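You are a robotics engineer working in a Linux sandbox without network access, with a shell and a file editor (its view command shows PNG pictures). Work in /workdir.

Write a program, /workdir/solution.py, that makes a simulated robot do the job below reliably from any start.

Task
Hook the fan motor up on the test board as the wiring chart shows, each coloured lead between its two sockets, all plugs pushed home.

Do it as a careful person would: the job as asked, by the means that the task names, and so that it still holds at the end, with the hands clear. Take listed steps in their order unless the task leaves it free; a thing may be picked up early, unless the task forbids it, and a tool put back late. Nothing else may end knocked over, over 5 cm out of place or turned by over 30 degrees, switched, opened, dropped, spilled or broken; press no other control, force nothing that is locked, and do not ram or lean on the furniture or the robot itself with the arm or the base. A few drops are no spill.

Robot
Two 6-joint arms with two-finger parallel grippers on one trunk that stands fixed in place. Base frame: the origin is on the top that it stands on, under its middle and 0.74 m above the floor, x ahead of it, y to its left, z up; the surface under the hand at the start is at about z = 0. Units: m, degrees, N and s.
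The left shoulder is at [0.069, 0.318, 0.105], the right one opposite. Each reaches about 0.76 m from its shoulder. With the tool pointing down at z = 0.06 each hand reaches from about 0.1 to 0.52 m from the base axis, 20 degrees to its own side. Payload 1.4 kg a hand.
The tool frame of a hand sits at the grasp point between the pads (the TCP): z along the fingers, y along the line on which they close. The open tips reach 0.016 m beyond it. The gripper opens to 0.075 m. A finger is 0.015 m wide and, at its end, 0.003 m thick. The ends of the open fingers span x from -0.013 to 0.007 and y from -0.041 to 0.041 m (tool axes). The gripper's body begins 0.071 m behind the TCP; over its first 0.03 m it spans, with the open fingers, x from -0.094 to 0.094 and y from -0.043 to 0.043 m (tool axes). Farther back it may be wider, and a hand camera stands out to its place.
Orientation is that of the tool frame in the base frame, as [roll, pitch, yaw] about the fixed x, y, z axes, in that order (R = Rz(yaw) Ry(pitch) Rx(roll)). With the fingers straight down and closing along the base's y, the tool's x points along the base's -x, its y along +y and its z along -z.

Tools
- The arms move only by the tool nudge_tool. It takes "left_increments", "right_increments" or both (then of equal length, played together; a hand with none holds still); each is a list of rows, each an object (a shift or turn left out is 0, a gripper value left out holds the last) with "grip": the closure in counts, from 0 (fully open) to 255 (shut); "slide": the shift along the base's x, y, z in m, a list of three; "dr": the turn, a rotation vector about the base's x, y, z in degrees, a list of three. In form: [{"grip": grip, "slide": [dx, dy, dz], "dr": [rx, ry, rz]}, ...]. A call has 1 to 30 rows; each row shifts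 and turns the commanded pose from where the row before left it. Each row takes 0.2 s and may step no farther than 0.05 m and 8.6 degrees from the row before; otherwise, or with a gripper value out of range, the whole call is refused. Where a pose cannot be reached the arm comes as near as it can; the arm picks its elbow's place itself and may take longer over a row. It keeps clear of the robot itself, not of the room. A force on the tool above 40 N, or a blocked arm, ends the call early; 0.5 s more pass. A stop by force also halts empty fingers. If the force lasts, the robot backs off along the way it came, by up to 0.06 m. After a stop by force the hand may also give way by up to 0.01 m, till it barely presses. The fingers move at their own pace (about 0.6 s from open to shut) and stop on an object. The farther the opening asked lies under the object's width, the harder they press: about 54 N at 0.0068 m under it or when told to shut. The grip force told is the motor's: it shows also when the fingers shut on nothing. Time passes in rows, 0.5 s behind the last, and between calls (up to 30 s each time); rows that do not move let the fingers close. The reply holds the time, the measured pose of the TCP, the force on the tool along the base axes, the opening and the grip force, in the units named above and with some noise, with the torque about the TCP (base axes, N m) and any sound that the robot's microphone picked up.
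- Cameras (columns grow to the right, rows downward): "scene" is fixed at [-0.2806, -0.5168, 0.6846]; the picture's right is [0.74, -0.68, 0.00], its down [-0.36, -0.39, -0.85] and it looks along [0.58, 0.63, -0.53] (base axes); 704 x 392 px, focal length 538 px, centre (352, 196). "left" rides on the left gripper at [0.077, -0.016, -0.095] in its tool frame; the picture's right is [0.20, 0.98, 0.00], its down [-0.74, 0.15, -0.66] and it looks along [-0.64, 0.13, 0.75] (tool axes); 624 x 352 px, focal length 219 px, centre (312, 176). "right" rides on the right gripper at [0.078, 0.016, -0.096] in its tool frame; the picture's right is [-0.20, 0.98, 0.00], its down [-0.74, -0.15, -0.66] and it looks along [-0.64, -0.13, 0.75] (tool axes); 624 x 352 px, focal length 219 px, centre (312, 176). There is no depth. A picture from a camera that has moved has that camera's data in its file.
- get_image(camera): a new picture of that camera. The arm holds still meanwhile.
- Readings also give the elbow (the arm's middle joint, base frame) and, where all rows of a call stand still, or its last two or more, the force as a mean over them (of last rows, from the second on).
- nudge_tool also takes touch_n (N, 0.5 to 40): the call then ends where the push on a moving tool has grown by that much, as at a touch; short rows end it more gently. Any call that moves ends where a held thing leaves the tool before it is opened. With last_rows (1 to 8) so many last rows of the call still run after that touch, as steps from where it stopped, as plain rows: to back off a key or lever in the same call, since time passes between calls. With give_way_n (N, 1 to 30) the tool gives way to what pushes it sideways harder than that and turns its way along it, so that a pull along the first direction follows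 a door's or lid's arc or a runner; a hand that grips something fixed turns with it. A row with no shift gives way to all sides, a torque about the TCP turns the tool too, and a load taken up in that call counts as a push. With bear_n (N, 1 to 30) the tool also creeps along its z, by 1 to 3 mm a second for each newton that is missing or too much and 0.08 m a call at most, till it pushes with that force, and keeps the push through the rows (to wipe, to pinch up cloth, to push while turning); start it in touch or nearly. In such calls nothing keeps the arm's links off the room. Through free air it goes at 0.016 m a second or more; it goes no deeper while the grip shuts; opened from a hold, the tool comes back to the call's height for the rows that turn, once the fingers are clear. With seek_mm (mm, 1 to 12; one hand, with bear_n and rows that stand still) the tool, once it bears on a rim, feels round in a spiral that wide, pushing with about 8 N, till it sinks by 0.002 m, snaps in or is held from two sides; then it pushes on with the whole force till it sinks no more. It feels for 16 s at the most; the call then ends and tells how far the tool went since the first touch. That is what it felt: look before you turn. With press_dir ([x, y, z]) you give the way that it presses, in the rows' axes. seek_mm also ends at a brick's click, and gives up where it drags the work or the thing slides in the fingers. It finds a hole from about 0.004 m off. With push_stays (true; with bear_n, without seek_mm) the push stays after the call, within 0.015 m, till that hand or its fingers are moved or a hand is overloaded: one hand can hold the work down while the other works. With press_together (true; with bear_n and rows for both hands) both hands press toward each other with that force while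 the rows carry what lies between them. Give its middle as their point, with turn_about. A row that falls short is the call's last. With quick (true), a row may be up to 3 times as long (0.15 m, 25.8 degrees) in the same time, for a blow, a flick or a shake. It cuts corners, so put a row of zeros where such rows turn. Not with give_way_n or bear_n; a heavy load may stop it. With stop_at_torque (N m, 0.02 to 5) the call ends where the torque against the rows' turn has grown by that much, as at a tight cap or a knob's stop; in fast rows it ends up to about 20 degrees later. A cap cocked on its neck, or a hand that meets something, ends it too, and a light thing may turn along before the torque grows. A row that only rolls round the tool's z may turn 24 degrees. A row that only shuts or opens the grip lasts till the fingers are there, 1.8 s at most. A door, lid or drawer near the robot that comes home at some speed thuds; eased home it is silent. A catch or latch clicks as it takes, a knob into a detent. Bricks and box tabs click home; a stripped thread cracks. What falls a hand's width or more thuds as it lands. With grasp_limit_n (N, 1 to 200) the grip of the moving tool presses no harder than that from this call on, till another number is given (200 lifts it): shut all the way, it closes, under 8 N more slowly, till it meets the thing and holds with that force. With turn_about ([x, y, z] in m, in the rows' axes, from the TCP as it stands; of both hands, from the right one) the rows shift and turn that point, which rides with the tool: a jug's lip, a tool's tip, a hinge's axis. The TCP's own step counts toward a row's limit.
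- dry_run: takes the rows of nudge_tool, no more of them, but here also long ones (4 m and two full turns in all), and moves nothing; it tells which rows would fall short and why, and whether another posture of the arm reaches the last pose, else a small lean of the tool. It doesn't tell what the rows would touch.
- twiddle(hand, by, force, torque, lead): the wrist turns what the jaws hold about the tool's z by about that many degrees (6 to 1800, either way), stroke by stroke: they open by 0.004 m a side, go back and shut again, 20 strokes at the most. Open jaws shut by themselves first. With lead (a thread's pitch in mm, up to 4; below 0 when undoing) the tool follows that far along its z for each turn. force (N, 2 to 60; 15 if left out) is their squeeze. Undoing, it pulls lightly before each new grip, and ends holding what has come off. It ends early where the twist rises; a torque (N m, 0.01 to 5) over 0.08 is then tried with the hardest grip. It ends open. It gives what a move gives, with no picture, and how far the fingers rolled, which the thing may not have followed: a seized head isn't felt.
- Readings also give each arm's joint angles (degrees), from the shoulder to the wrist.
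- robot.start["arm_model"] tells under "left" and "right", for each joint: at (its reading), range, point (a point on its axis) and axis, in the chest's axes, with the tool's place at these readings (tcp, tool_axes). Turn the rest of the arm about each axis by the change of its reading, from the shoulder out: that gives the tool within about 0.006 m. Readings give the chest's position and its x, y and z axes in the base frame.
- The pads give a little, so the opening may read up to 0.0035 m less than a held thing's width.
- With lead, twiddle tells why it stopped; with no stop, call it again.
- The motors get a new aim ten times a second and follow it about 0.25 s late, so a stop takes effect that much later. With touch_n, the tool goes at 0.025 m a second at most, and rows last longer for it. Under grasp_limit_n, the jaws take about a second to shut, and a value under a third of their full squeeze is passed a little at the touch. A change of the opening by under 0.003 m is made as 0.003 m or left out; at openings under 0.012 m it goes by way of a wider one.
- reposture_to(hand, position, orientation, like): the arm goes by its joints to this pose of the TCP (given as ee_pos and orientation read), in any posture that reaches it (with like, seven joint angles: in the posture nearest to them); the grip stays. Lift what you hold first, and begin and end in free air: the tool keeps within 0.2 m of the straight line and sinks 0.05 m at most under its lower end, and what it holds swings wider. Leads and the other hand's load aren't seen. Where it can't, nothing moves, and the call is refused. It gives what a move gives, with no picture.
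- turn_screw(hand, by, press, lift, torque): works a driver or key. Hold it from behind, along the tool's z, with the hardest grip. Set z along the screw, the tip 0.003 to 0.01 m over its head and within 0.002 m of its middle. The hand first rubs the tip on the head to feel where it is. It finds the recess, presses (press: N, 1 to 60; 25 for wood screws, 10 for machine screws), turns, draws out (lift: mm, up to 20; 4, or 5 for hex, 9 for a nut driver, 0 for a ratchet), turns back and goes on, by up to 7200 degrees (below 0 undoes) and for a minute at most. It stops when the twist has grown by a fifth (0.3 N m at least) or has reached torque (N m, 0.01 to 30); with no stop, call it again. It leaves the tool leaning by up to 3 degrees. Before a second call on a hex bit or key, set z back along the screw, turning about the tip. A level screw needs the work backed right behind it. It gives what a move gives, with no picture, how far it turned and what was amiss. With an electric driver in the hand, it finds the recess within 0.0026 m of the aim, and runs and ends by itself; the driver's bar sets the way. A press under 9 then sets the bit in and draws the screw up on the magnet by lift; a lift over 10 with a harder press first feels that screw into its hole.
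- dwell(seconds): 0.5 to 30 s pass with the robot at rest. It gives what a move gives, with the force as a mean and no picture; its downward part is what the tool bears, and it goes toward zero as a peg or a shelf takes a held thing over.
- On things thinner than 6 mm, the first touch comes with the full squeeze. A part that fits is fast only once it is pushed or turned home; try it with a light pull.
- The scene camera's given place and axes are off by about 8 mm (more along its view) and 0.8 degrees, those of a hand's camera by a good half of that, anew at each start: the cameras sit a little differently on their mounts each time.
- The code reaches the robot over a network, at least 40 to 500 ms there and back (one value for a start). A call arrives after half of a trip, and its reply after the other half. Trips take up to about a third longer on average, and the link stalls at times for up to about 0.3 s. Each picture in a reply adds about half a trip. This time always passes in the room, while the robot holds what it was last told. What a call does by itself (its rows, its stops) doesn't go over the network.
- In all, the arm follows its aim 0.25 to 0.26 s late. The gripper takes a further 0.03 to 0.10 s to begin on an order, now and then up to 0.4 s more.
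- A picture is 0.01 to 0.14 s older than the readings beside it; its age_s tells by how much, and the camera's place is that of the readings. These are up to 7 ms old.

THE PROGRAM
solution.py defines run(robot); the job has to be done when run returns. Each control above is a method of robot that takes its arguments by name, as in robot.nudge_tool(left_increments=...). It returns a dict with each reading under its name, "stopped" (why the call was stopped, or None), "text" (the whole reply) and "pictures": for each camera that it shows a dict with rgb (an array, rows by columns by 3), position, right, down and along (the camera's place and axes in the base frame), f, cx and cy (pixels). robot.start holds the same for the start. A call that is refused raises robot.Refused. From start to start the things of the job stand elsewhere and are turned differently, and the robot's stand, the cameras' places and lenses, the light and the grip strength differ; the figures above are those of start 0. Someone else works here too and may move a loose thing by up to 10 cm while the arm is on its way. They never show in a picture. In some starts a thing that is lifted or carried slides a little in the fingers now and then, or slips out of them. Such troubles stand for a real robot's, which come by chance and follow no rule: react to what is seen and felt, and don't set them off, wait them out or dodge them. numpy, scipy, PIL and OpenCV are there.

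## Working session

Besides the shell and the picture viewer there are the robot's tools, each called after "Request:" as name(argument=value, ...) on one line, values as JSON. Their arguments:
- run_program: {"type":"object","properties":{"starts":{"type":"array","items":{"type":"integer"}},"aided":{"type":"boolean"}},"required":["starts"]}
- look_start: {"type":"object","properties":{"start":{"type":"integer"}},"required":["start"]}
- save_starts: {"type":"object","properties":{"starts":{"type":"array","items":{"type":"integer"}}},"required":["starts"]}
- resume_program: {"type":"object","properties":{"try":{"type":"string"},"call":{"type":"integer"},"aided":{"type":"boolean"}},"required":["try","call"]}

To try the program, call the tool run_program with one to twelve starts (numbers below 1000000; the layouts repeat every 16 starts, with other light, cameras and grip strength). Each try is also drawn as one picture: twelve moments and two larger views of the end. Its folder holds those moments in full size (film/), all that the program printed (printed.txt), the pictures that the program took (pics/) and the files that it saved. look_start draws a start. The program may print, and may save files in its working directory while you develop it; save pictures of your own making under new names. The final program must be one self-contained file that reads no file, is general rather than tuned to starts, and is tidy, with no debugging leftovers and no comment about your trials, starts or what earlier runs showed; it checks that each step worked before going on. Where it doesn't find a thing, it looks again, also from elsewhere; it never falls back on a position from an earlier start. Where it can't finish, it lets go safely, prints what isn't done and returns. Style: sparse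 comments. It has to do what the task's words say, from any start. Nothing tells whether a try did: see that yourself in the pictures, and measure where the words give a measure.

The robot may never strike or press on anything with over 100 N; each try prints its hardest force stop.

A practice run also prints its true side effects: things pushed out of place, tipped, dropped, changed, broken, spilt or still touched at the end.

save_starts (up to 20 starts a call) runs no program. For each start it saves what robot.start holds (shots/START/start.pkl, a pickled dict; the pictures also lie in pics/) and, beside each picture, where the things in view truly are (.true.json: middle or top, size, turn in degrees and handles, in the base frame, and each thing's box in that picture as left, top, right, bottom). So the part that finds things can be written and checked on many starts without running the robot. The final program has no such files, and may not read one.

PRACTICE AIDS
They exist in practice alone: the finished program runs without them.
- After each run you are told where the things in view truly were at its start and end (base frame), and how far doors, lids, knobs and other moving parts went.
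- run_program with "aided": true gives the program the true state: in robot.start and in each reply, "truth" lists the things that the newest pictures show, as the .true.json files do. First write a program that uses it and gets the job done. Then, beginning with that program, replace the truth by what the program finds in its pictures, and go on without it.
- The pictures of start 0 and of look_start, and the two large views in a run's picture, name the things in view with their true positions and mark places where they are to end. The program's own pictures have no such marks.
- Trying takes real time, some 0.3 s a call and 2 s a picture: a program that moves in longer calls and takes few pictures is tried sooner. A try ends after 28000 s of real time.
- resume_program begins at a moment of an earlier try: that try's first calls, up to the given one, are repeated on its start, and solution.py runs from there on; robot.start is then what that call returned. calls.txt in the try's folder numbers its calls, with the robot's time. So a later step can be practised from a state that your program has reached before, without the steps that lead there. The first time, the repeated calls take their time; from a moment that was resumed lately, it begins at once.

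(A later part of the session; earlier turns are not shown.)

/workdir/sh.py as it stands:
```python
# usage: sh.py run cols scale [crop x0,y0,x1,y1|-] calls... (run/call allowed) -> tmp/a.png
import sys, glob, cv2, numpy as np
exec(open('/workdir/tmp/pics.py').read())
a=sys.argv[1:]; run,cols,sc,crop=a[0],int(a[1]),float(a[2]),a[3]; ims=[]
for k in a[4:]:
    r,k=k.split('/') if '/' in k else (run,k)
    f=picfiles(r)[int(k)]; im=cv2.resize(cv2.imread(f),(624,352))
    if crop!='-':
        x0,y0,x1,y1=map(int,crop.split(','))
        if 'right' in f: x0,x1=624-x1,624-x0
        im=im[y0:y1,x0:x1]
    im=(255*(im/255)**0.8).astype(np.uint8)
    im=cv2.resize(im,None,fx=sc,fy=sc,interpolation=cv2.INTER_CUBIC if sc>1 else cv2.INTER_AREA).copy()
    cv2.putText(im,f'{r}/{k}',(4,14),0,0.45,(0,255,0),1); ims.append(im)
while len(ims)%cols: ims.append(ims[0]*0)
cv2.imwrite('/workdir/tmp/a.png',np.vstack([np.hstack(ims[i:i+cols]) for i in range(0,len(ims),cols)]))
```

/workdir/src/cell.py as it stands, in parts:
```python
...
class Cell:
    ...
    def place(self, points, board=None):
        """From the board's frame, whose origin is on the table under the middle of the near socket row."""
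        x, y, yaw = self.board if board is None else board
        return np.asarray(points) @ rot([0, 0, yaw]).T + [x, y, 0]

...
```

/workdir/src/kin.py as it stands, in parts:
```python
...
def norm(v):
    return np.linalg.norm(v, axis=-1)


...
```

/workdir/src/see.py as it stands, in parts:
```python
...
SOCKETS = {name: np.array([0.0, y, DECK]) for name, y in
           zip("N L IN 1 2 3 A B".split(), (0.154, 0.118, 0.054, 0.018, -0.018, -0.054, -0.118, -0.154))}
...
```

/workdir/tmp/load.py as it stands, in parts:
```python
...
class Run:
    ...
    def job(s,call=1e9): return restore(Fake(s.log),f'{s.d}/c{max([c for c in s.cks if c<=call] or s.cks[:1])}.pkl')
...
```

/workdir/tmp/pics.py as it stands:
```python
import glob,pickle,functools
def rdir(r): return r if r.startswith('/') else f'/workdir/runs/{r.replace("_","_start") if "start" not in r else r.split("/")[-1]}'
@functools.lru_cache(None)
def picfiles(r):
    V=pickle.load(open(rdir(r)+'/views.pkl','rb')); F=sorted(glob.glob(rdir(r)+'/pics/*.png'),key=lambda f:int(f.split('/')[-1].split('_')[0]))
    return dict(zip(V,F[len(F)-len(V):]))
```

View /workdir/tmp/a.png

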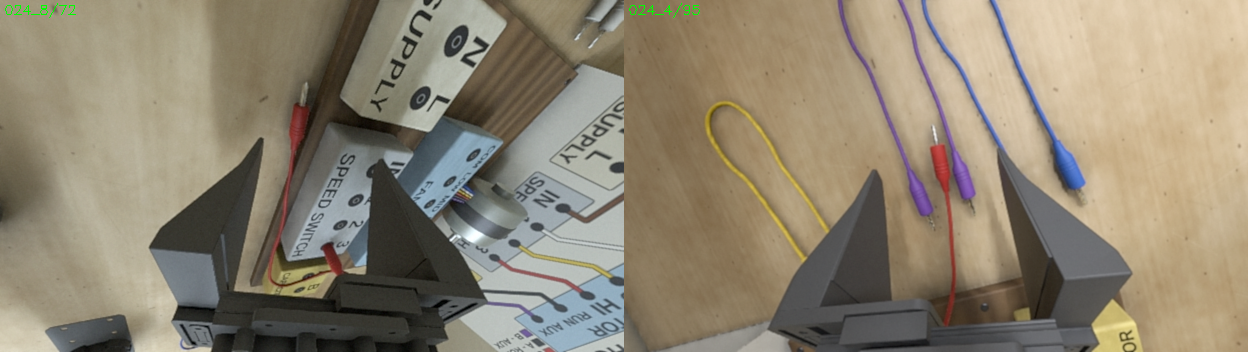

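```bash
cd /workdir && tail -22 runs/024_start10/say.txt | cut -c1-260; cat tmp/q5.py; python3 - <<'EOF'
import pickle
L=pickle.load(open('/workdir/runs/024_start10/log.pkl','rb'))
for i,(n,kw,o) in enumerate(L):
    if i>125 and 'truth' in o:
        print(i,n,[ (t['middle']) for t in o['truth'] if 'yellow banana' in t.get('name','')])
print(L[-1][2].keys())
print([t for t in L[150][2].get('truth',[])][:3])
EOF
```

```text
#150 347.0 l connect/pivot n11 p[ 39 137  64] e[21.5 -3.5  1.2] r[-0.4 -4.6  0.5] F[ 5.8 -1.6  1.3] op 0.0126 
#151 348.3 l connect/pivot n0 p[ 39 137  64] e[21.3 -3.4  1.3] r[-0.4 -4.8  0.5] F[ 7.1 -2.5  1.7] op 0.0119 
#152 351.0 l connect/pivot n9 p[ 34 138  81] e[24.3 -2.4  3.7] r[-0.4 -5.   1. ] F[ 6.5 -2.1  1.2] op 0.0119 
   GAUGE T [13.9  0.  39.4] phi 29.5
#153 352.2 l connect/pivot n2 p[ 38 138  77] e[ 4.3  0.4 -1.1] r[-0.  -0.6  0.4] F[-5.7  2.3 -1.1] op 0.0119 
#154 356.7 l approach/travel n13 p[120  25 100] e[ 1.1  0.2 -2.9] r[0.2 0.1 0.4] F[ 5.  -3.4  2.7] op 0.0119 tip[ 7.7  9.2 13.1] 
#155 look l approach/sight
#156 359.2 l approach/land n7 p[117  25  86] e[ 4.3 -1.4 11.7] r[-0.7 -1.5  0.2] F[ 3.1 -2.   8.6] op 0.0119 tip[ 4.2  9.6 -1.3] 
   T [13.2  0.  38.2] phi 29.5 socket corr [ 0.1 -0.3  0. ]
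#157 361.3 l enter/land n7 p[114  16  87] e[ 6.  -2.3 14.2] r[-1.2 -2.1  0.2] F[ 2.2 -0.3  5.5] op 0.0119 tip[ 1.7 -0.4  1.2] 
#158 363.6 l enter/wiggle n8 p[115  14  86] e[ 7.5 -2.8 11. ] r[-0.6 -2.2  0.4] F[ 4.7 -2.6  7.1] op 0.0119 tip[ 3.2 -1.5  0. ] 
#159 365.8 l enter/land n7 p[112  16  81] e[ 5.8 -2.9  8.7] r[-1.2 -1.6  0.1] F[-0.9  1.3  4.5] op 0.0119 tip[-0.   0.1 -4.3] 
#160 366.9 l seat/shove n2 p[112  16  75] e[16.1 -9.4 26.2] r[-3.2 -4.9  0.2] F[0.  0.7 6.9] op 0.0119 tip[ -0.3   0.4 -11.2] 
#161 368.0 l seat/shove n2 p[112  17  72] e[ 29.  -17.6  47.7] r[-5.6 -8.5  0.1] F[ 1.6 -1.1 17.4] op 0.0119 tip[ -0.2   1.1 -14.2] 
#162 370.9 l seat/shove n11 p[113  17  70] e[ 32.1 -20.   49.8] r[-6.3 -9.2  0.4] F[ 2.4 -0.4 16.8] op 0.0122 tip[  0.2   0.4 -15.9] 
#163 373.8 l seat/shove n11 p[111  18  66] e[ 44.1 -28.   62.4] r[ -8.5 -12.3   0.5] F[ 2.5 -0.7 20.1] op 0.0122 tip[ -1.5   1.7 -19.4] ['heard: snap']
#164 376.7 l seat/shove n11 p[113  15  69] e[ 30.6 -18.8  45.5] r[-5.4 -8.9  0.3] F[ 2.3 -0.2 13.6] op 0.0122 tip[  1.2  -0.5 -16.8] 
   SEATED T [14.7 -0.3 38.4] phi 29.5 side -0.4
#165 377.9 l connect/plug_in/let_go n1 p[114  15  70] e[ 1.  -0.6  1.3] r[-0.3 -0.4  0.2] F[ 3.3 -2.9  5.8] op 0.0122 tip[  2.3  -1.5 -15.5] 
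#166 379.2 l connect/plug_in/let_go n0 p[114  15  70] e[ 1.1 -0.2  0.7] r[-0.2 -0.2  0.1] F[-0.9  1.3  0.8] op 0.0262 tip[  2.3  -1.  -16.1] 
#167 380.5 l connect/plug_in/let_go n3 p[ 95  30 112] e[ 2.   0.3 -0.5] r[-0.3 -0.3  0.3] F[-3.3  2.5 -4.1] op 0.0262 
#168 386.8 l session/body/park n28 p[-251  518  201] e[0.3 3.  1.5] r[ 0.4 -0.4 -0.1] F[-0.4  1.   0.8] op 0.0262 
exec(open('/workdir/tmp/load.py').read())
for d in sorted(glob.glob(f'/workdir/runs/{sys.argv[1]}*')):
    r=Run(d); cell=r.job().cell; base=r.cks[0] if len(r.log)<r.cks[-1] else 0
    for e in r.E:
        if e['kind']!='seated': continue
        s=cell.place(SOCKETS[e['name']]); tr=[]
        for k,(n,kw,o) in enumerate(r.log):
            if k+base<e['call']: continue
            for t in o.get('truth',[]):
                if t['name']==e['colour']+' banana plug' and norm(np.array(t['centre'][:2])-s[:2])<0.022:
                    z=(round(t['centre'][2]*1000),t['tilt'])
                    if not tr or tr[-1][1]!=z: tr.append((k+base,z))
        if any(z[0]!=57 for k,z in tr) or not e['snap']: print(d[-2:],e['call'],e['name'],e['snap'],tr)Traceback (most recent call last):
  File "<stdin>", line 5, in <module>
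KeyError: 'middle'
```

```bash
cd /workdir && python3 - <<'EOF'
import pickle
L=pickle.load(open('/workdir/runs/024_start10/log.pkl','rb'))
print([t for t in L[155][2].get('truth',[]) if 'yellow' in t['name']])
EOF
python3 tmp/q5.py 023; python3 tmp/q5.py 024
```

```text
[{'name': 'yellow patch lead', 'centre': [0.385, 0.034, 0.089], 'corners': [[0.299, 0.034, 0.102], [0.297, 0.008, 0.084], [0.439, 0.017, 0.1], [0.432, 0.041, 0.138]], 'top_z': 0.139}, {'name': 'yellow banana plug', 'centre': [0.297, 0.008, 0.057], 'size': [0.013, 0.013, 0.055], 'yaw': -89.0, 'tilt': 0, 'foot_top_z': [0.029, 0.084]}, {'name': 'yellow banana plug', 'centre': [0.422, 0.048, 0.087], 'size': [0.013, 0.013, 0.055], 'yaw': -51.0, 'tilt': 2, 'foot_top_z': [0.06, 0.115]}]
t0 465 2 False [(465, (58, 1)), (467, (58, 0)), (477, (59, 1))]
t1 235 COM False [(235, (58, 109)), (236, (59, 111)), (237, (53, 90)), (310, (56, 102)), (312, (57, 106)), (316, (57, 105)), (318, (57, 106)), (324, (57, 105)), (326, (53, 90)), (489, (54, 94)), (490, (57, 106)), (491, (53, 92)), (493, (53, 90))]
t1 404 MID False [(404, (53, 93)), (406, (53, 90))]
t1 477 2 False [(477, (59, 2)), (479, (59, 1))]
t1 512 L False [(512, (52, 90)), (514, (55, 79)), (515, (53, 90))]
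11 470 LOW True [(470, (58, 2)), (472, (58, 1)), (486, (58, 0)), (596, (58, 1)), (600, (58, 0))]
11 502 1 True [(502, (58, 2)), (503, (57, 2)), (504, (57, 1)), (539, (57, 0))]
t3 218 3 True [(218, (59, 1)), (220, (60, 1)), (254, (60, 0))]
t4 277 COM True [(277, (58, 1)), (278, (59, 1))]
t4 364 1 False [(364, (58, 1)), (366, (59, 1))]
t4 434 LOW False [(434, (69, 18)), (436, (68, 22)), (437, (68, 23)), (457, (68, 20)), (495, (68, 21)), (497, (68, 24)), (498, (68, 22))]
t4 661 IN True [(661, (58, 1)), (662, (59, 1))]
t8 214 HI True [(214, (58, 2)), (216, (58, 1)), (401, (58, 0)), (495, (58, 1)), (581, (58, 0))]
t8 492 MID False [(492, (65, 5)), (495, (65, 3)), (537, (65, 2))]
10 112 2 True [(112, (57, 1)), (123, (88, 5)), (124, (113, 0)), (127, (88, 1)), (129, (74, 1)), (130, (70, 1)), (131, (62, 1)), (132, (57, 1)), (148, (57, 0))]
10 164 MID True [(164, (59, 2)), (166, (59, 0))]
t3 118 2 True [(118, (57, 1)), (131, (109, 0)), (134, (89, 2)), (136, (74, 2)), (137, (69, 1)), (138, (62, 2)), (139, (57, 1)), (156, (57, 0))]
t4 148 2 True [(148, (57, 0)), (159, (60, 0)), (161, (109, 1)), (164, (89, 1)), (166, (74, 2)), (167, (69, 1)), (168, (62, 1)), (169, (57, 1)), (170, (57, 0)), (192, (57, 1)), (194, (60, 0)), (196, (110, 0)), (200, (90, 0)), (202, (74, 1)), (203, (69, 1)), (204, (61, 1)), (205, (57, 1)), (224, (57, 0))]
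t4 170 2 True [(170, (57, 0)), (192, (57, 1)), (194, (60, 0)), (196, (110, 0)), (200, (90, 0)), (202, (74, 1)), (203, (69, 1)), (204, (61, 1)), (205, (57, 1)), (224, (57, 0))]
t8 64 3 True [(64, (57, 0)), (102, (57, 1)), (105, (59, 1)), (107, (111, 1)), (111, (91, 1)), (113, (74, 0)), (114, (69, 0)), (115, (61, 0)), (116, (57, 0)), (117, (57, 1)), (131, (57, 0)), (173, (57, 1)), (184, (57, 0))]
t8 173 2 True [(173, (57, 1)), (176, (57, 0)), (182, (57, 1)), (184, (69, 1)), (186, (110, 1)), (190, (87, 1)), (192, (74, 1)), (193, (68, 1)), (194, (61, 1)), (195, (59, 0)), (196, (58, 1)), (212, (61, 2))]
t8 198 2 True [(198, (58, 1)), (212, (61, 2))]
```

```bash
cd /workdir && cat > tmp/q10.py <<'EOF'
# trace of a plug (truth) along calls: run colour a b
exec(open('/workdir/tmp/load.py').read())
import re
r=Run(sys.argv[1]); col=sys.argv[2]; a,b=int(sys.argv[3]),int(sys.argv[4])
say={int(l.split()[0][1:]):l for l in open(r.d+'/say.txt') if l.startswith('#')}
for k in range(a,b+1):
    o=r.log[k][2]
    t=[(np.round(np.array(t['centre'])*1000).astype(int).tolist(),t['tilt']) for t in o.get('truth',[]) if t['name']==col+' banana plug' and 0.05<t['centre'][2]]
    print(say.get(k,'').strip()[:190],t)
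EOF
cat tmp/load.py; python3 tmp/q10.py 024_8 yellow 190 213
```

```text
exec(open('/workdir/dev.py').read()); loadsrc('see','arm','cell','plugs','find','moves','job','devtools'); exec(open('/workdir/tmp/pics.py').read())
class Run:
    def __init__(s,r):
        s.r=r; s.d=rdir(r); s.log=pickle.load(open(s.d+'/log.pkl','rb')); s.V=pickle.load(open(s.d+'/views.pkl','rb')); s.E=pickle.load(open(s.d+'/events.pkl','rb'))
        s.cks=sorted(int(f.split('/c')[-1][:-4]) for f in glob.glob(s.d+'/c[0-9]*.pkl'))
    def job(s,call=1e9): return restore(Fake(s.log),f'{s.d}/c{max([c for c in s.cks if c<=call] or s.cks[:1])}.pkl')
    def view(s,k):
        v=View.__new__(View); v.__dict__.update(s.V[k]); v.rgb=cv2.imread(picfiles(s.r)[k])[...,::-1].copy(); v.log=np.log(v.rgb.astype(np.float32)+8); return v
    def scene(s,k):
        job=s.job(k); cell=job.cell; v=s.view(k); arm=cell.arms[v.side=='right']; o=cell.other(arm); o.q,o.opening=v.other; cell.boxes=v.boxes
        return Scene(cell,arm,v)
def draw(sc,plugs,im=None):
    im=sc.view.rgb.copy() if im is None else im
    for p in plugs:
        for d,col in ((0,(255,0,0)),(0.017,(0,255,0)),(0.055,(0,0,255))): cv2.circle(im,tuple((sc.view.project(p.at(d))-.5).round().astype(int).tolist()),1,col,-1)
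    return im
#190 421.1 r approach/travel n19 p[-11 -14 105] e[-2.4  0.6 -1.6] r[0.  0.3 0.2] F[4.7 6.5 3.1] op 0.0117 tip[-8.7  6.8 14.4] [([288, 15, 87], 1)]
#191 look r approach/sight [([288, 15, 87], 1)]
#192 423.5 r approach/land n7 p[ -8 -16  90] e[1.3 3.1 8.8] r[ 1.3 -0.7 -0. ] F[2.  1.9 8.1] op 0.0117 tip[-6.2  4.4 -0.9] [([291, 13, 74], 1)]
#193 425.6 r enter/land n7 p[ -1 -21  85] e[2.5 2.7 5.1] r[ 1.2 -0.5  0. ] F[0.8 1.6 3.5] op 0.0117 tip[-0.3 -0.2 -4.7] [([297, 8, 68], 1)]
#194 426.7 r seat/shove n2 p[ -2 -21  77] e[ 7.  11.  15.8] r[ 3.5 -2.5  0.1] F[-0.3  0.2  7.3] op 0.0117 tip[ -0.6  -0.1 -13.2] [([297, 8, 61], 1)]
#195 427.8 r seat/shove n2 p[ -2 -21  74] e[12.4 19.9 32.3] r[ 6.5 -4.3  0.3] F[ 1.2  1.8 16.3] op 0.0117 tip[ -0.9  -0.5 -15.9] [([297, 8, 59], 0)]
#196 430.7 r seat/shove n11 p[ -2 -20  72] e[14.1 22.4 32.8] r[ 7.2 -4.1  0.2] F[ 1.7  1.8 16.1] op 0.0116 tip[ -0.8   0.2 -17.7] [([297, 8, 58], 1)]
#197 433.6 r seat/shove n11 p[ -3 -21  69] e[19.2 31.3 40.9] r[ 9.4 -6.   0. ] F[ 1.9  2.4 19.7] op 0.0116 tip[ -1.5  -0.8 -20.8] ['heard: snap'] [([297, 8, 58], 1)]
#198 436.5 r seat/shove n11 p[ -2 -21  70] e[12.9 20.2 28.5] r[ 6.2 -4.1 -0.1] F[ 0.6  0.6 14.5] op 0.0116 tip[ -0.6  -0.4 -19.6] [([297, 8, 58], 1)]
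#199 437.3 r free_mate/plug_in/let_go n1 p[ -2 -20  72] e[0.4 0.7 2. ] r[ 0.3 -0.3  0.1] F[2.7 2.7 3.7] op 0.0116 tip[  0.    0.5 -17.5] [([297, 8, 58], 1)]
#200 438.6 r free_mate/plug_in/let_go n0 p[ -2 -21  70] e[-0.1 -0.5 -0.2] r[ 0.1 -0.2  0.1] F[0.6 1.5 2.3] op 0.0256 tip[ -0.5  -0.9 -19.8] [([297, 8, 58], 1)]
#201 439.9 r free_mate/plug_in/let_go n3 p[-10 -30 119] e[ 1.7  0.  -0. ] r[ 0.1 -0.2  0.1] F[ 0.5 -1.8 -4.9] op 0.0256 [([297, 8, 58], 1)]
#202 444.7 r fetch/search/park n19 p[ -36 -478  201] e[1.7 0.8 0.9] r[-0.3 -0.5 -0. ] F[ 3.1 -2.   3.6] op 0.0256 [([297, 8, 58], 1)]
 [([297, 8, 58], 1)]
#204 452.9 l fetch/search/travel n34 p[-145  156   90] e[ 0.3 -1.5  0.2] r[-0.3  0.3 -0. ] F[ 1.5 -1.3  2.2] op 0.075 [([297, 8, 58], 1)]
#205 look l search/look [([297, 8, 58], 1)]
#206 454.7 l fetch/travel n1 p[-145  156  115] e[ 0.3 -0.7 -1.2] r[-0.2  0.2  0.2] F[-0.7  2.5 -4.7] op 0.075 [([297, 8, 58], 1)]
#207 458.4 l fetch/travel n13 p[-126  149   67] e[0.2 0.1 0.3] r[0.2 0.1 0.2] F[ 0.4 -0.1  1.8] op 0.075 [([297, 8, 58], 1)]
#208 look l fetch/look [([297, 8, 58], 1)]
#209 461.2 l fetch/take n6 p[-126  149   34] e[ 0.4 -1.   0.7] r[ 0.1 -0.  -0. ] F[ 1.1 -0.2  1.5] op 0.035 [([297, 8, 58], 1)]
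#210 462.5 l fetch/take n3 p[-127  149   16] e[-0.  -0.4 -0. ] r[-0.  -0.1 -0. ] F[1.8 0.6 4.7] op 0.035 [([297, 8, 58], 1)]
#211 464.1 l take/shut n0 p[-127  150   16] e[ 0.1 -0.2  0. ] r[ 0.1 -0.1  0. ] F[ 0.9 -0.3  2.7] op 0.0118 [([297, 8, 58], 1)]
#212 470.1 l pivot/travel n17 p[ 61 139  61] e[-1.3  0.8  0.6] r[-0.2 -0.  -0.1] F[ 0.3 -0.3  3.3] op 0.012 [([298, 8, 61], 2)]
#213 471.5 l connect/pivot n0 p[ 61 138  61] e[-1.6  0.4  0.2] r[-0.2  0.1 -0.1] F[0.3 0.1 0.9] op 0.0127 [([298, 8, 61], 2)]
```

```bash
cd /workdir && python3 tmp/q10.py 024_10 yellow 159 168 | cut -c1-30,95-; python3 tmp/q10.py 024_8 yellow 214 228 | cut -c1-40,120-;  cat > tmp/q11.py <<'EOF'
# z of plug (truth) in each call from entering to release
exec(open('/workdir/tmp/load.py').read())
import re
for d in sorted(glob.glob(f'/workdir/runs/{sys.argv[1]}*')):
    r=Run(d); cell=r.job().cell
    say={int(l.split()[0][1:]):l for l in open(r.d+'/say.txt') if l.startswith('#')}
    a=None
    for e in r.E:
        if e['kind']=='entered': a=e['call']
        if e['kind']!='seated': continue
        s=cell.place(SOCKETS[e['name']]); out=[]
        for k in range(a,min(e['call']+4,len(r.log))):
            o=r.log[k][2]
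            z=[f"{t['centre'][2]*1000:.0f}" for t in o.get('truth',[]) if t['name']==e['colour']+' banana plug' and norm(np.array(t['centre'][:2])-s[:2])<0.012]
            f=o.get(e['side']+'_ft_force',[0,0,0])[2]
            out.append(f"{z[0] if z else '?'}({f:.0f}){'*' if 'snap' in o['text'] else ''}")
        print(d[-2:],e['call'],e['name'],e['side'][0],' '.join(out))
EOF
python3 tmp/q11.py 024
```

```text
#159 365.8 l enter/land n7 p[1] op 0.0119 tip[-0.   0.1 -4.3] [([297, 8, 57], 0), ([414, 39, 69], 2)]
#160 366.9 l seat/shove n2 p[1p 0.0119 tip[ -0.3   0.4 -11.2] [([297, 8, 57], 0), ([414, 38, 63], 2)]
#161 368.0 l seat/shove n2 p[17.4] op 0.0119 tip[ -0.2   1.1 -14.2] [([297, 8, 57], 0), ([414, 38, 60], 2)]
#162 370.9 l seat/shove n11 p[16.8] op 0.0122 tip[  0.2   0.4 -15.9] [([297, 8, 57], 0), ([415, 38, 59], 1)]
#163 373.8 l seat/shove n11 p[.7 20.1] op 0.0122 tip[ -1.5   1.7 -19.4] ['heard: snap'] [([297, 8, 57], 0), ([415, 39, 58], 1)]
#164 376.7 l seat/shove n11 p[13.6] op 0.0122 tip[  1.2  -0.5 -16.8] [([297, 8, 57], 0), ([415, 38, 59], 2)]
#165 377.9 l connect/plug_in/l.3 -2.9  5.8] op 0.0122 tip[  2.3  -1.5 -15.5] [([297, 8, 57], 0), ([415, 38, 59], 2)]
#166 379.2 l connect/plug_in/l.9  1.3  0.8] op 0.0262 tip[  2.3  -1.  -16.1] [([297, 8, 57], 0), ([415, 38, 59], 0)]
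#167 380.5 l connect/plug_in/l.3  2.5 -4.1] op 0.0262 [([297, 8, 57], 0), ([415, 38, 59], 0)]
#168 386.8 l session/body/park1.   0.8] op 0.0262 [([297, 8, 57], 0), ([415, 38, 59], 0)]
#214 474.5 l connect/pivot n11 p[ 33 138, 61], 2)]
#215 475.8 l connect/pivot n0 p[ 33 138  61], 2)]
#216 478.5 l connect/pivot n9 p[ 28 137  61], 2), ([336, 164, 62], 6)]
#217 479.7 l connect/pivot n2 p[ 34 138  61], 2), ([339, 164, 60], 9)]
#218 483.6 l approach/travel n13 p[114  4  7.1 14.1] [([298, 8, 61], 2), ([420, 45, 84], 2)]
#219 look l approach/sight [([298, 8, 61
#220 486.0 l approach/land n7 p[115  27 4 2.3] [([298, 8, 61], 2), ([422, 48, 74], 2)]
#221 488.1 l enter/land n7 p[108  17  83 -4.9] [([298, 8, 61], 2), ([415, 38, 68], 0)]
#222 489.2 l seat/shove n2 p[107  17  74 -0.1 -14. ] [([298, 8, 61], 2), ([415, 38, 60], 1)]
#223 490.3 l seat/shove n2 p[106  17  69  0.6 -19.3] ['heard: snap'] [([298, 8, 61], 2), ([415, 38, 57], 1)]
#224 493.1 l seat/shove n11 p[107  17  6   0.3 -19.5] [([298, 8, 61], 2), ([415, 38, 57], 1)]
#225 494.2 l connect/plug_in/let_go n1 pip[ -0.9   0.1 -16.5] [([298, 8, 61], 2), ([415, 38, 57], 1)]
#226 495.6 l connect/plug_in/let_go n0 pip[ -1.    0.1 -16.6] [([298, 8, 61], 2), ([415, 38, 57], 0)]
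#227 496.9 l connect/plug_in/let_go n3 p([298, 8, 61], 2), ([415, 38, 57], 0)]
#228 502.9 l session/body/park n26 p[-228, 61], 2), ([415, 38, 57], 0)]
t0 61 3 l 69(4) 61(8) 57(14)* 57(13) 57(1) 57(2) 57(-4)
t0 87 HI l 70(3) 63(8) 60(18) 57(16)* 57(15) 57(3) 57(1) 57(-4)
t0 129 2 l 66(3) 62(12) 57(16)* 57(16) 57(6) 57(3) 57(-3)
t0 157 MID l 69(4) 63(8) 61(16) 57(16)* 57(15) 57(3) 57(1) 57(-4)
t1 105 3 l 68(3) 62(9) 60(15) 57(15)* 57(13) 57(2) 57(-0) 57(-4)
t1 133 HI l 68(6) 61(10) 61(19) 57(16)* 57(15) 57(7) 57(1) 57(-3)
t1 179 2 l 69(5) 62(11) 57(17)* 57(17) 57(3) 57(0) 57(-3)
t1 208 MID l 68(0) 61(7) 57(14)* 57(13) 57(0) 57(1) 57(-3)
10 62 3 l 68(2) 61(10) 57(16)* 57(15) 57(2) 57(1) 57(-4)
10 87 HI r 70(3) 62(8) 58(14)* 57(14) 57(6) 57(0) 57(-2)
10 112 2 r 69(2) 61(8) 57(16)* 57(15) 57(5) 57(1) 57(-2)
10 133 2 r 70(3) 62(8) 57(15)* 57(15) 57(6) 57(-0) 57(-1)
10 164 MID l 69(4) 63(7) 60(17) 59(17) 58(20)* 59(14) 59(6) 59(1) 59(-4)
t3 68 3 r 70(3) 62(8) 57(14)* 57(15) 57(5) 57(1) 57(-5)
t3 93 HI r 68(5) 62(9) 57(14)* 57(15) 57(-1) 57(0) 57(-2)
t3 118 2 r 69(6) 62(8) 57(15)* 57(18) 57(7) 57(-0) 57(-3)
t3 140 2 r 69(4) 62(8) 57(15)* 57(16) 57(5) 57(2) 57(-2)
t3 167 MID r 68(4) 62(10) 59(15) 57(16)* 57(16) 57(3) 57(2) 57(-0)
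t4 86 3 r ?(6) ?(14) ?(19) 62(19) 57(20)* 57(15) 57(2) 57(1) 57(-2)
t4 122 HI r 69(5) 62(9) 58(14)* 57(14) 57(4) 57(2) 57(1)
t4 148 2 r 69(2) 62(9) 57(14)* 57(14) 57(0) 57(1) 57(-2)
t4 170 2 r 69(3) 62(8) 57(15)* 57(15) 57(6) 57(1) 57(-3)
t4 206 2 r 69(3) 61(7) 57(14)* 57(14) 57(5) 57(3) 57(-4)
t4 239 MID r 69(3) 68(12) 68(18) 57(13)* 57(15) 57(2) 57(1) 57(-3)
t8 64 3 l 68(1) ?(10) ?(16)* ?(14) ?(5) ?(2) ?(-3)
t8 117 3 r ?(4) ?(8) ?(16)* ?(14) ?(2) ?(1) ?(-4)
t8 146 HI r 67(4) 63(11) 63(16) ?(16)* ?(12) ?(5) ?(1) ?(-4)
t8 173 2 r ?(2) ?(10) ?(15)* ?(13) ?(1) ?(2) ?(-2)
t8 198 2 r ?(4) ?(7) ?(16) ?(16) ?(20)* ?(14) ?(4) ?(2) ?(-5)
t8 224 MID l ?(4) ?(9) ?(16)* ?(15) ?(7) ?(2) ?(-4)
```

```bash
cd /workdir && for a in "024_10 yellow 113 125" "024_3 yellow 119 132" "024_4 yellow 150 162" "024_4 yellow 187 197" "024_8 red 98 108" "024_8 yellow 176 187"; do python3 tmp/q10.py $a | grep -E "shove|shut|grasp" | sed -E 's/p\[[^]]*\] e\[[^]]*\] r\[[^]]*\]//' | cut -c1-170; echo; done
```

```text
#116 268.0 r grasp/travel n2  F[-3.9 -4.1 -3.1] op 0.0258 [([297, 8, 57], 1)]
#117 269.7 r grasp/travel n5  F[4.  4.9 2.6] op 0.0258 [([297, 8, 57], 1)]
#118 look r grasp/sight [([297, 8, 57], 1)]
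#119 272.1 r free_mate/grasp n7  F[-0.1 -0.7  1.3] op 0.0258 [([297, 8, 57], 1)]
#120 273.9 r grasp/shut n0  F[-0.7 -0.7  1.3] op 0.0116 [([297, 8, 57], 1)]
#121 275.0 r pull/shove n2  F[-2.7 -3.4 -4.8] op 0.0116 tip[ -0.    0.1 -17.2] [([297, 8, 57], 1)]
#122 276.1 r pull/shove n2  F[-1.9 -2.7 -6.9] op 0.0116 tip[  0.1   0.5 -17. ] [([297, 8, 57], 1)]
#123 279.1 r pull/shove n11  F[ 0.4 -1.4 -0.4] op 0.0116 tip[12.4 13.1 13.9] ['heard: pop'] [([308, 19, 88], 5)]

#122 245.8 r grasp/travel n2  F[-5.6 -0.5 -5.4] op 0.0257 [([297, -192, 57], 1)]
#123 247.4 r grasp/travel n5  F[3.6 0.9 3.6] op 0.0257 [([297, -192, 57], 1)]
#124 look r grasp/sight [([297, -192, 57], 1)]
#125 249.5 r free_mate/grasp n7  F[-0.1 -0.6  2.9] op 0.0257 [([297, -192, 57], 1)]
#126 251.1 r grasp/shut n0  F[-1.1 -1.6  2.5] op 0.0118 [([297, -192, 57], 1)]
#127 252.0 r pull/shove n2  F[ 1.7  0.7 -3.1] op 0.0118 tip[ -0.    0.5 -17. ] [([297, -192, 57], 1)]
#128 253.0 r pull/shove n2  F[-0.7 -1.  -7.9] op 0.0118 tip[  0.4   0.7 -16.7] [([297, -192, 57], 1)]
#129 255.8 r pull/shove n11  F[ 1.   0.2 -8.8] op 0.0118 tip[  0.6   0.5 -15.1] [([297, -192, 57], 1)]
#130 258.5 r pull/shove n11  F[-0.5 -0.7 -0.7] op 0.0116 tip[26.  13.5 13.3] ['heard: pop'] [([320, -180, 86], 6)]

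#152 355.6 r grasp/travel n2  F[-3.9 -1.8 -4.5] op 0.0257 [([297, -92, 57], 0)]
#153 357.7 r grasp/travel n7  F[4.2 2.7 3.5] op 0.0257 [([297, -92, 57], 0)]
#154 look r grasp/sight [([297, -92, 57], 0)]
#155 359.9 r free_mate/grasp n7  F[ 0.2 -1.7  4. ] op 0.0257 [([297, -92, 57], 0)]
#156 361.6 r grasp/shut n0  F[-0.6 -0.5  4.2] op 0.0116 [([297, -92, 57], 0)]
#157 362.6 r pull/shove n2  F[-2.6 -4.3 -7.1] op 0.0116 tip[ -0.    0.4 -17.2] [([297, -92, 57], 0)]
#158 363.6 r pull/shove n2  F[-3.4 -2.7 -8.9] op 0.0116 tip[  0.6   0.3 -16.8] [([297, -92, 57], 0)]
#159 366.5 r pull/shove n11  F[ 2.  -0.5 -6.5] op 0.0116 tip[  0.7   0.9 -12.8] [([297, -92, 60], 0)]
#160 369.3 r pull/shove n11  F[ 1.8 -0.2  0.4] op 0.0116 tip[22.4 24.1 21.3] ['heard: pop'] [([316, -71, 95], 7)]

#187 436.0 r grasp/travel n1  F[-0.2 -1.7 -3.6] op 0.0745 [([297, -92, 57], 0), ([279, -40, 53], 90)]
#188 442.4 r grasp/travel n19  F[4.4 1.4 2.8] op 0.0259 [([297, -92, 57], 0), ([279, -40, 53], 90)]
#189 look r grasp/sight [([297, -92, 57], 0), ([279, -40, 53], 90)]
#190 444.7 r free_mate/grasp n7  F[0.8 0.1 3.4] op 0.0259 [([297, -92, 57], 0), ([279, -41, 53], 90)]
#191 446.4 r grasp/shut n0  F[ 1.4 -0.4  2.7] op 0.0116 [([297, -92, 57], 0), ([279, -41, 53], 90)]
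#192 447.4 r pull/shove n2  F[-1.5 -3.7 -3.3] op 0.0116 tip[ -0.1   0.4 -17.3] [([297, -92, 57], 1), ([279, -41, 53], 90)]
#193 448.4 r pull/shove n2  F[-4.3 -3.9 -9.3] op 0.0116 tip[  0.2   0.6 -16.7] [([297, -92, 57], 1), ([279, -41, 53], 90)]
#194 451.3 r pull/shove n11  F[ 1.1 -2.1 -7. ] op 0.0116 tip[  0.5   0.7 -12.7] [([297, -92, 60], 0), ([279, -41, 53], 90)]
#195 454.1 r pull/shove n11  F[3.1 0.6 1.7] op 0.0116 tip[21.5 24.1 21.9] ['heard: pop'] [([316, -71, 95], 8), ([279, -35, 53], 90)]

#99 212.5 r grasp/travel n19  F[-1.8 -3.9 -2. ] op 0.0256 [([297, -28, 57], 0)]
#100 look r grasp/sight [([297, -28, 57], 0)]
#101 214.9 r free_mate/grasp n7  F[-1.1 -0.1  2.4] op 0.0256 [([297, -28, 57], 0)]
#102 216.6 r grasp/shut n0  F[-1.1  0.4  2.2] op 0.0117 [([297, -28, 57], 1)]
#103 217.7 r pull/shove n2  F[-3.6 -3.7 -4.9] op 0.0117 tip[  0.2   0.7 -17.1] [([297, -28, 57], 1)]
#104 218.8 r pull/shove n2  F[-0.7  0.4 -6.3] op 0.0117 tip[  0.7   1.1 -16.4] [([297, -28, 57], 1)]
#105 221.6 r pull/shove n11  F[ 1.3 -0.5 -8.1] op 0.0117 tip[  0.5   0.8 -13.5] [([297, -28, 59], 1)]
#106 224.5 r pull/shove n11  F[2.8 0.1 1.8] op 0.0117 tip[16.1 22.1 25.3] ['heard: pop'] [([311, -9, 99], 8)]

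#177 387.8 r grasp/travel n2  F[-5.2 -6.9 -5.1] op 0.0256 [([297, 8, 57], 0)]
#178 389.3 r grasp/travel n4  F[6.1 5.9 3.3] op 0.0256 [([297, 8, 57], 0)]
#179 look r grasp/sight [([297, 8, 57], 0)]
#180 391.7 r free_mate/grasp n7  F[ 0.1 -0.9  2.6] op 0.0255 [([297, 8, 57], 0)]
#181 393.4 r grasp/shut n0  F[-1.1 -1.4  1.6] op 0.0117 [([297, 8, 57], 0)]
#182 394.5 r pull/shove n2  F[-2.6 -5.3 -4.8] op 0.0117 tip[  0.2   0.3 -17.1] [([297, 8, 57], 1)]
#183 395.6 r pull/shove n2  F[-2.4 -5.9 -8.7] op 0.0117 tip[  0.2   0.6 -16.4] [([297, 8, 57], 1)]
#184 398.4 r pull/shove n11  F[ 0.2 -0.3 -2.8] op 0.0117 tip[ 0.7  0.7 -4.1] ['heard: pop'] [([297, 8, 69], 1)]
#185 401.3 r pull/shove n11  F[ 0.6 -0.9  0.6] op 0.0117 tip[14.5 26.4 40.5] [([310, 31, 114], 9)]
```

```bash
cd /workdir && python3 sh.py 024_10 2 1.6 130,40,520,330 155 024_8/191 024_0/85 024_8/219 2>&1 | tail -1; grep -E "approach/sight" runs/024_start0/say.txt; python3 - <<'EOF'
import pickle
for r,a,b in (('10',159,166),('8',193,200),('8',221,226),('0',125,130)):
    L=pickle.load(open(f'/workdir/runs/024_start{r}/log.pkl','rb'))
    for k in range(a,b):
        s='left' if 'left_increments' in L[k][1] else 'right'
        print(r,k,L[k][2][s+'_ft_force'],L[k][2][s+'_moment'],L[k][2][s+'_orientation'],L[k][2][s+'_opening'])
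    print()
EOF
```

```text
KeyError: 85
#56 look l approach/sight
#81 look l approach/sight
#123 look l approach/sight
#149 look l approach/sight
10 159 [-0.9, 1.3, 4.5] [0.0, -0.03, 0.0] [177.1, 24.8, 137.5] 0.0119
10 160 [0.0, 0.7, 6.9] [-0.17, -0.09, -0.04] [177.0, 24.7, 137.5] 0.0119
10 161 [1.6, -1.1, 17.4] [-0.11, -0.13, -0.02] [177.0, 24.7, 137.4] 0.0119
10 162 [2.4, -0.4, 16.8] [-0.1, -0.01, 0.01] [177.2, 24.8, 137.8] 0.0122
10 163 [2.5, -0.7, 20.1] [-0.14, -0.03, -0.04] [177.5, 24.3, 138.1] 0.0122
10 164 [2.3, -0.2, 13.6] [-0.1, -0.11, 0.02] [176.5, 24.9, 137.4] 0.0122
10 165 [3.3, -2.9, 5.8] [0.01, -0.04, -0.08] [176.5, 25.4, 137.6] 0.0122

8 193 [0.8, 1.6, 3.5] [-0.03, 0.01, 0.0] [176.2, 17.1, -136.7] 0.0117
8 194 [-0.3, 0.2, 7.3] [0.01, 0.04, 0.06] [176.7, 17.2, -136.5] 0.0117
8 195 [1.2, 1.8, 16.3] [-0.19, 0.06, 0.01] [176.6, 17.4, -136.4] 0.0117
8 196 [1.7, 1.8, 16.1] [-0.1, 0.09, 0.0] [176.1, 17.0, -136.6] 0.0116
8 197 [1.9, 2.4, 19.7] [-0.13, 0.03, 0.04] [176.6, 16.7, -136.6] 0.0116
8 198 [0.6, 0.6, 14.5] [-0.09, 0.0, 0.03] [176.7, 17.0, -136.7] 0.0116
8 199 [2.7, 2.7, 3.7] [-0.02, -0.06, 0.02] [176.7, 17.4, -136.6] 0.0116

8 221 [2.8, -1.5, 4.3] [0.02, 0.06, -0.04] [-177.5, 27.9, 153.6] 0.0116
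8 222 [3.0, -2.6, 9.0] [0.03, 0.04, -0.02] [-177.8, 28.0, 153.4] 0.0116
8 223 [3.1, -1.1, 16.4] [-0.02, 0.06, -0.03] [-178.0, 27.9, 153.3] 0.0116
8 224 [2.3, -0.5, 14.9] [0.0, 0.0, 0.01] [-178.6, 28.2, 153.4] 0.0117
8 225 [3.3, -1.9, 7.0] [-0.1, 0.05, -0.02] [-178.8, 28.7, 153.4] 0.0117

0 125 [-1.0, 0.4, 6.4] [-0.01, -0.08, -0.05] [-178.5, 20.0, 147.6] 0.0117
0 126 [2.4, -2.0, 3.2] [0.11, 0.06, 0.01] [-178.8, 18.9, 147.8] 0.0117
0 127 [1.3, -1.4, 11.7] [0.05, -0.09, 0.06] [-178.9, 19.1, 147.8] 0.0117
0 128 [1.7, -1.8, 16.1] [0.09, 0.03, 0.03] [-178.9, 19.2, 147.8] 0.0117
0 129 [2.9, -0.5, 15.6] [-0.06, -0.01, -0.1] [-178.8, 19.6, 147.7] 0.0117
```

```bash
cd /workdir && python3 sh.py 024_10 2 1.6 130,40,520,330 155 024_8/191 024_0/81 024_8/219 2>&1 | tail -1
```

```text
(no output)
```

View /workdir/tmp/a.png

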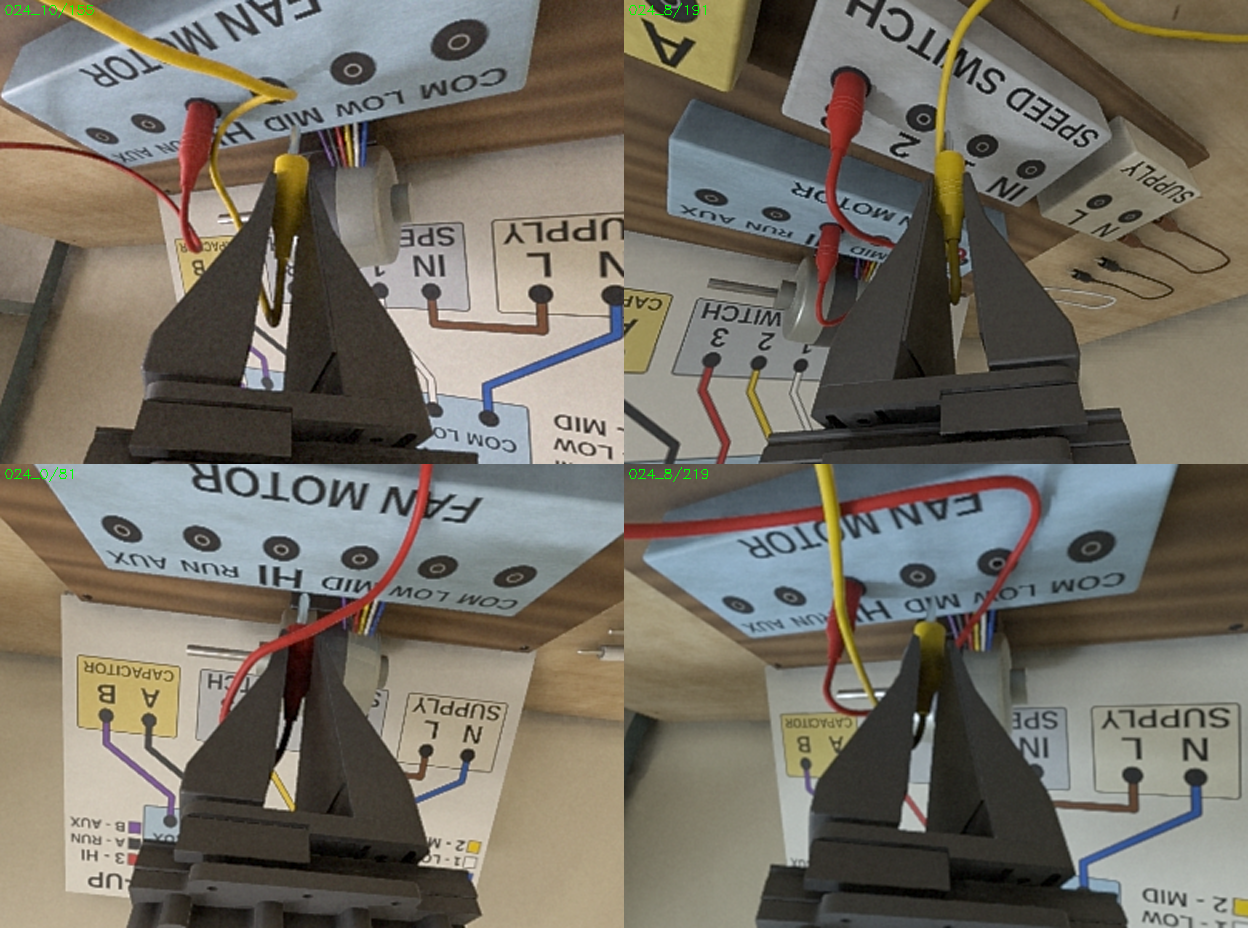

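```bash
cd /workdir && cat runs/02[1-4]*/say.txt | grep -o -E "^#[0-9]+ [0-9.]+ [lr] [a-z_/]+ .*heard: [a-z ,]*" | sed -E 's/^#[0-9]+ [0-9.]+ [lr] ([a-z_/]+) .*heard: /\1 /' | sort | uniq -c | sort -rn; python3 - <<'EOF'
import pickle,glob
for d in sorted(glob.glob('/workdir/runs/02[34]*')):
    L=pickle.load(open(d+'/log.pkl','rb'))
    for k,(n,kw,o) in enumerate(L):
        if n!='nudge_tool' and 'heard' in o.get('text',''): print(d,k,n,o['text'])
print([o['text'] for n,kw,o in L if n=='get_image'][0])
EOF
python3 tmp/q11.py 023 2>&1 | grep -v -E "5[78]\([0-9]+\)\* 57" | head -30
```

```text
     63 connect/seat snap
     30 seat/shove snap
      6 pull/shove pop
taken
t0 62 RUN l ?(5) ?(10) ?(16)* ?(1) ?(1) ?(-2)
t0 465 2 l 69(3) 63(8) 60(16) 59(20) 59(22) 58(24) 58(28) 58(29) 58(5) 58(3) 58(-1)
t0 681 B l ?(4) ?(8) ?(14)* ?(2) ?(-0) ?(-4)
t0 719 AUX l ?(4) ?(11) ?(17) ?(18)* ?(4) ?(2) ?(-2)
t1 67 RUN l ?(3) ?(9) ?(15) ?(20) ?(20)* ?(4) ?(0) ?(-4)
t1 92 A l ?(2) ?(8) ?(15)* ?(1) ?(2) ?(-3)
t1 235 COM l 68(11) 64(14) 58(17) 58(23) 58(26) 58(29) 58(31) 58(34) 59(11) ?(9) ?(-3)
t1 404 MID l 78(1) 62(1) ?(9) ?(12) ?(15) ?(18) ?(21) ?(21) ?(1) 53(0) 53(-3)
t1 477 2 l 68(5) 62(9) 60(18) 59(23) 59(25) 59(28) 59(29) 59(30) 59(6) 59(1) 59(-0)
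t1 512 L l 62(2) ?(5) ?(11) ?(14) ?(19) ?(20) ?(25) ?(29) ?(8) ?(6) ?(-4)
t1 563 B r ?(2) ?(6) ?(13)* ?(0) ?(3) ?(-3)
t1 601 AUX r ?(2) ?(12) ?(13)* ?(2) ?(1) ?(-3)
11 116 RUN l ?(2) ?(11)* ?(1) ?(2) ?(-2)
11 470 LOW l 70(1) 63(7) 60(16) 58(19)* 58(5) 58(2) 58(-2)
11 697 B r ?(2) ?(11) ?(14)* ?(2) ?(2) ?(-4)
11 733 AUX r ?(3) ?(9) ?(13) ?(17)* ?(2) ?(0) ?(-3)
t3 95 RUN r ?(2) ?(8) ?(14)* ?(1) ?(2) ?(-3)
t3 218 3 r 67(3) 61(11) 59(19) 59(21) 59(22)* 59(8) 60(0) 60(-4)
t3 814 B r ?(5) ?(15) ?(12)* ?(7) ?(2) ?(-4)
t4 92 A r ?(2) ?(8) ?(14)* ?(2) ?(1) ?(-2)
t4 134 RUN r 68(3) 60(7) ?(15)* ?(2) ?(0) ?(-4)
t4 277 COM r 68(4) 61(8) 59(16) 59(17) 58(18) 58(23) 58(26)* 59(5) 59(2) 59(-3)
t4 364 1 l 70(4) 65(6) 64(17) 64(20) 59(22) 59(27) 59(28) 58(29) 58(7) 59(2) 59(-1)
t4 434 LOW r 68(4) 68(13) 68(17) 69(20) 69(25) 69(27) 69(32) 69(32) 69(5) 68(2) 68(-3)
t4 661 IN l 68(5) 62(7) 59(16) 58(18)* 59(5) 59(0) 59(-2)
t4 687 B r ?(0) ?(10) ?(14)* ?(2) ?(1) ?(-4)
t4 725 AUX r ?(3) ?(7) ?(15)* ?(4) ?(1) ?(-2)
t8 83 A l ?(4) ?(5) ?(16)* ?(4) ?(2) ?(-1)
t8 179 3 l ?(5) ?(9) ?(16) ?(19) ?(24) ?(24) ?(26)* ?(8) ?(2) ?(-2)
t8 214 HI l ?(4) ?(7) ?(13) ?(17)* ?(4) ?(3) ?(-4)
```

```bash
cd /workdir && cat > tmp/q12.py <<'EOF'
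import sys,pickle,glob,subprocess
out=[]
for a in sys.argv[1:]:
    r,k=a.split('/'); run,s=r.split('_'); V=pickle.load(open(f'/workdir/runs/{run}_start{s}/views.pkl','rb'))
    out.append(f"{r}/{max(c for c in V if c<int(k))}")
print(' '.join(out))
EOF
L=$(python3 tmp/q12.py 023_0/465 023_1/477 023_11/470 023_3/218 023_4/277 023_4/364 023_4/661 023_8/179 023_8/214); python3 sh.py 023_0 3 1.5 150,40,480,260 $L
```

```text
(no output)
```

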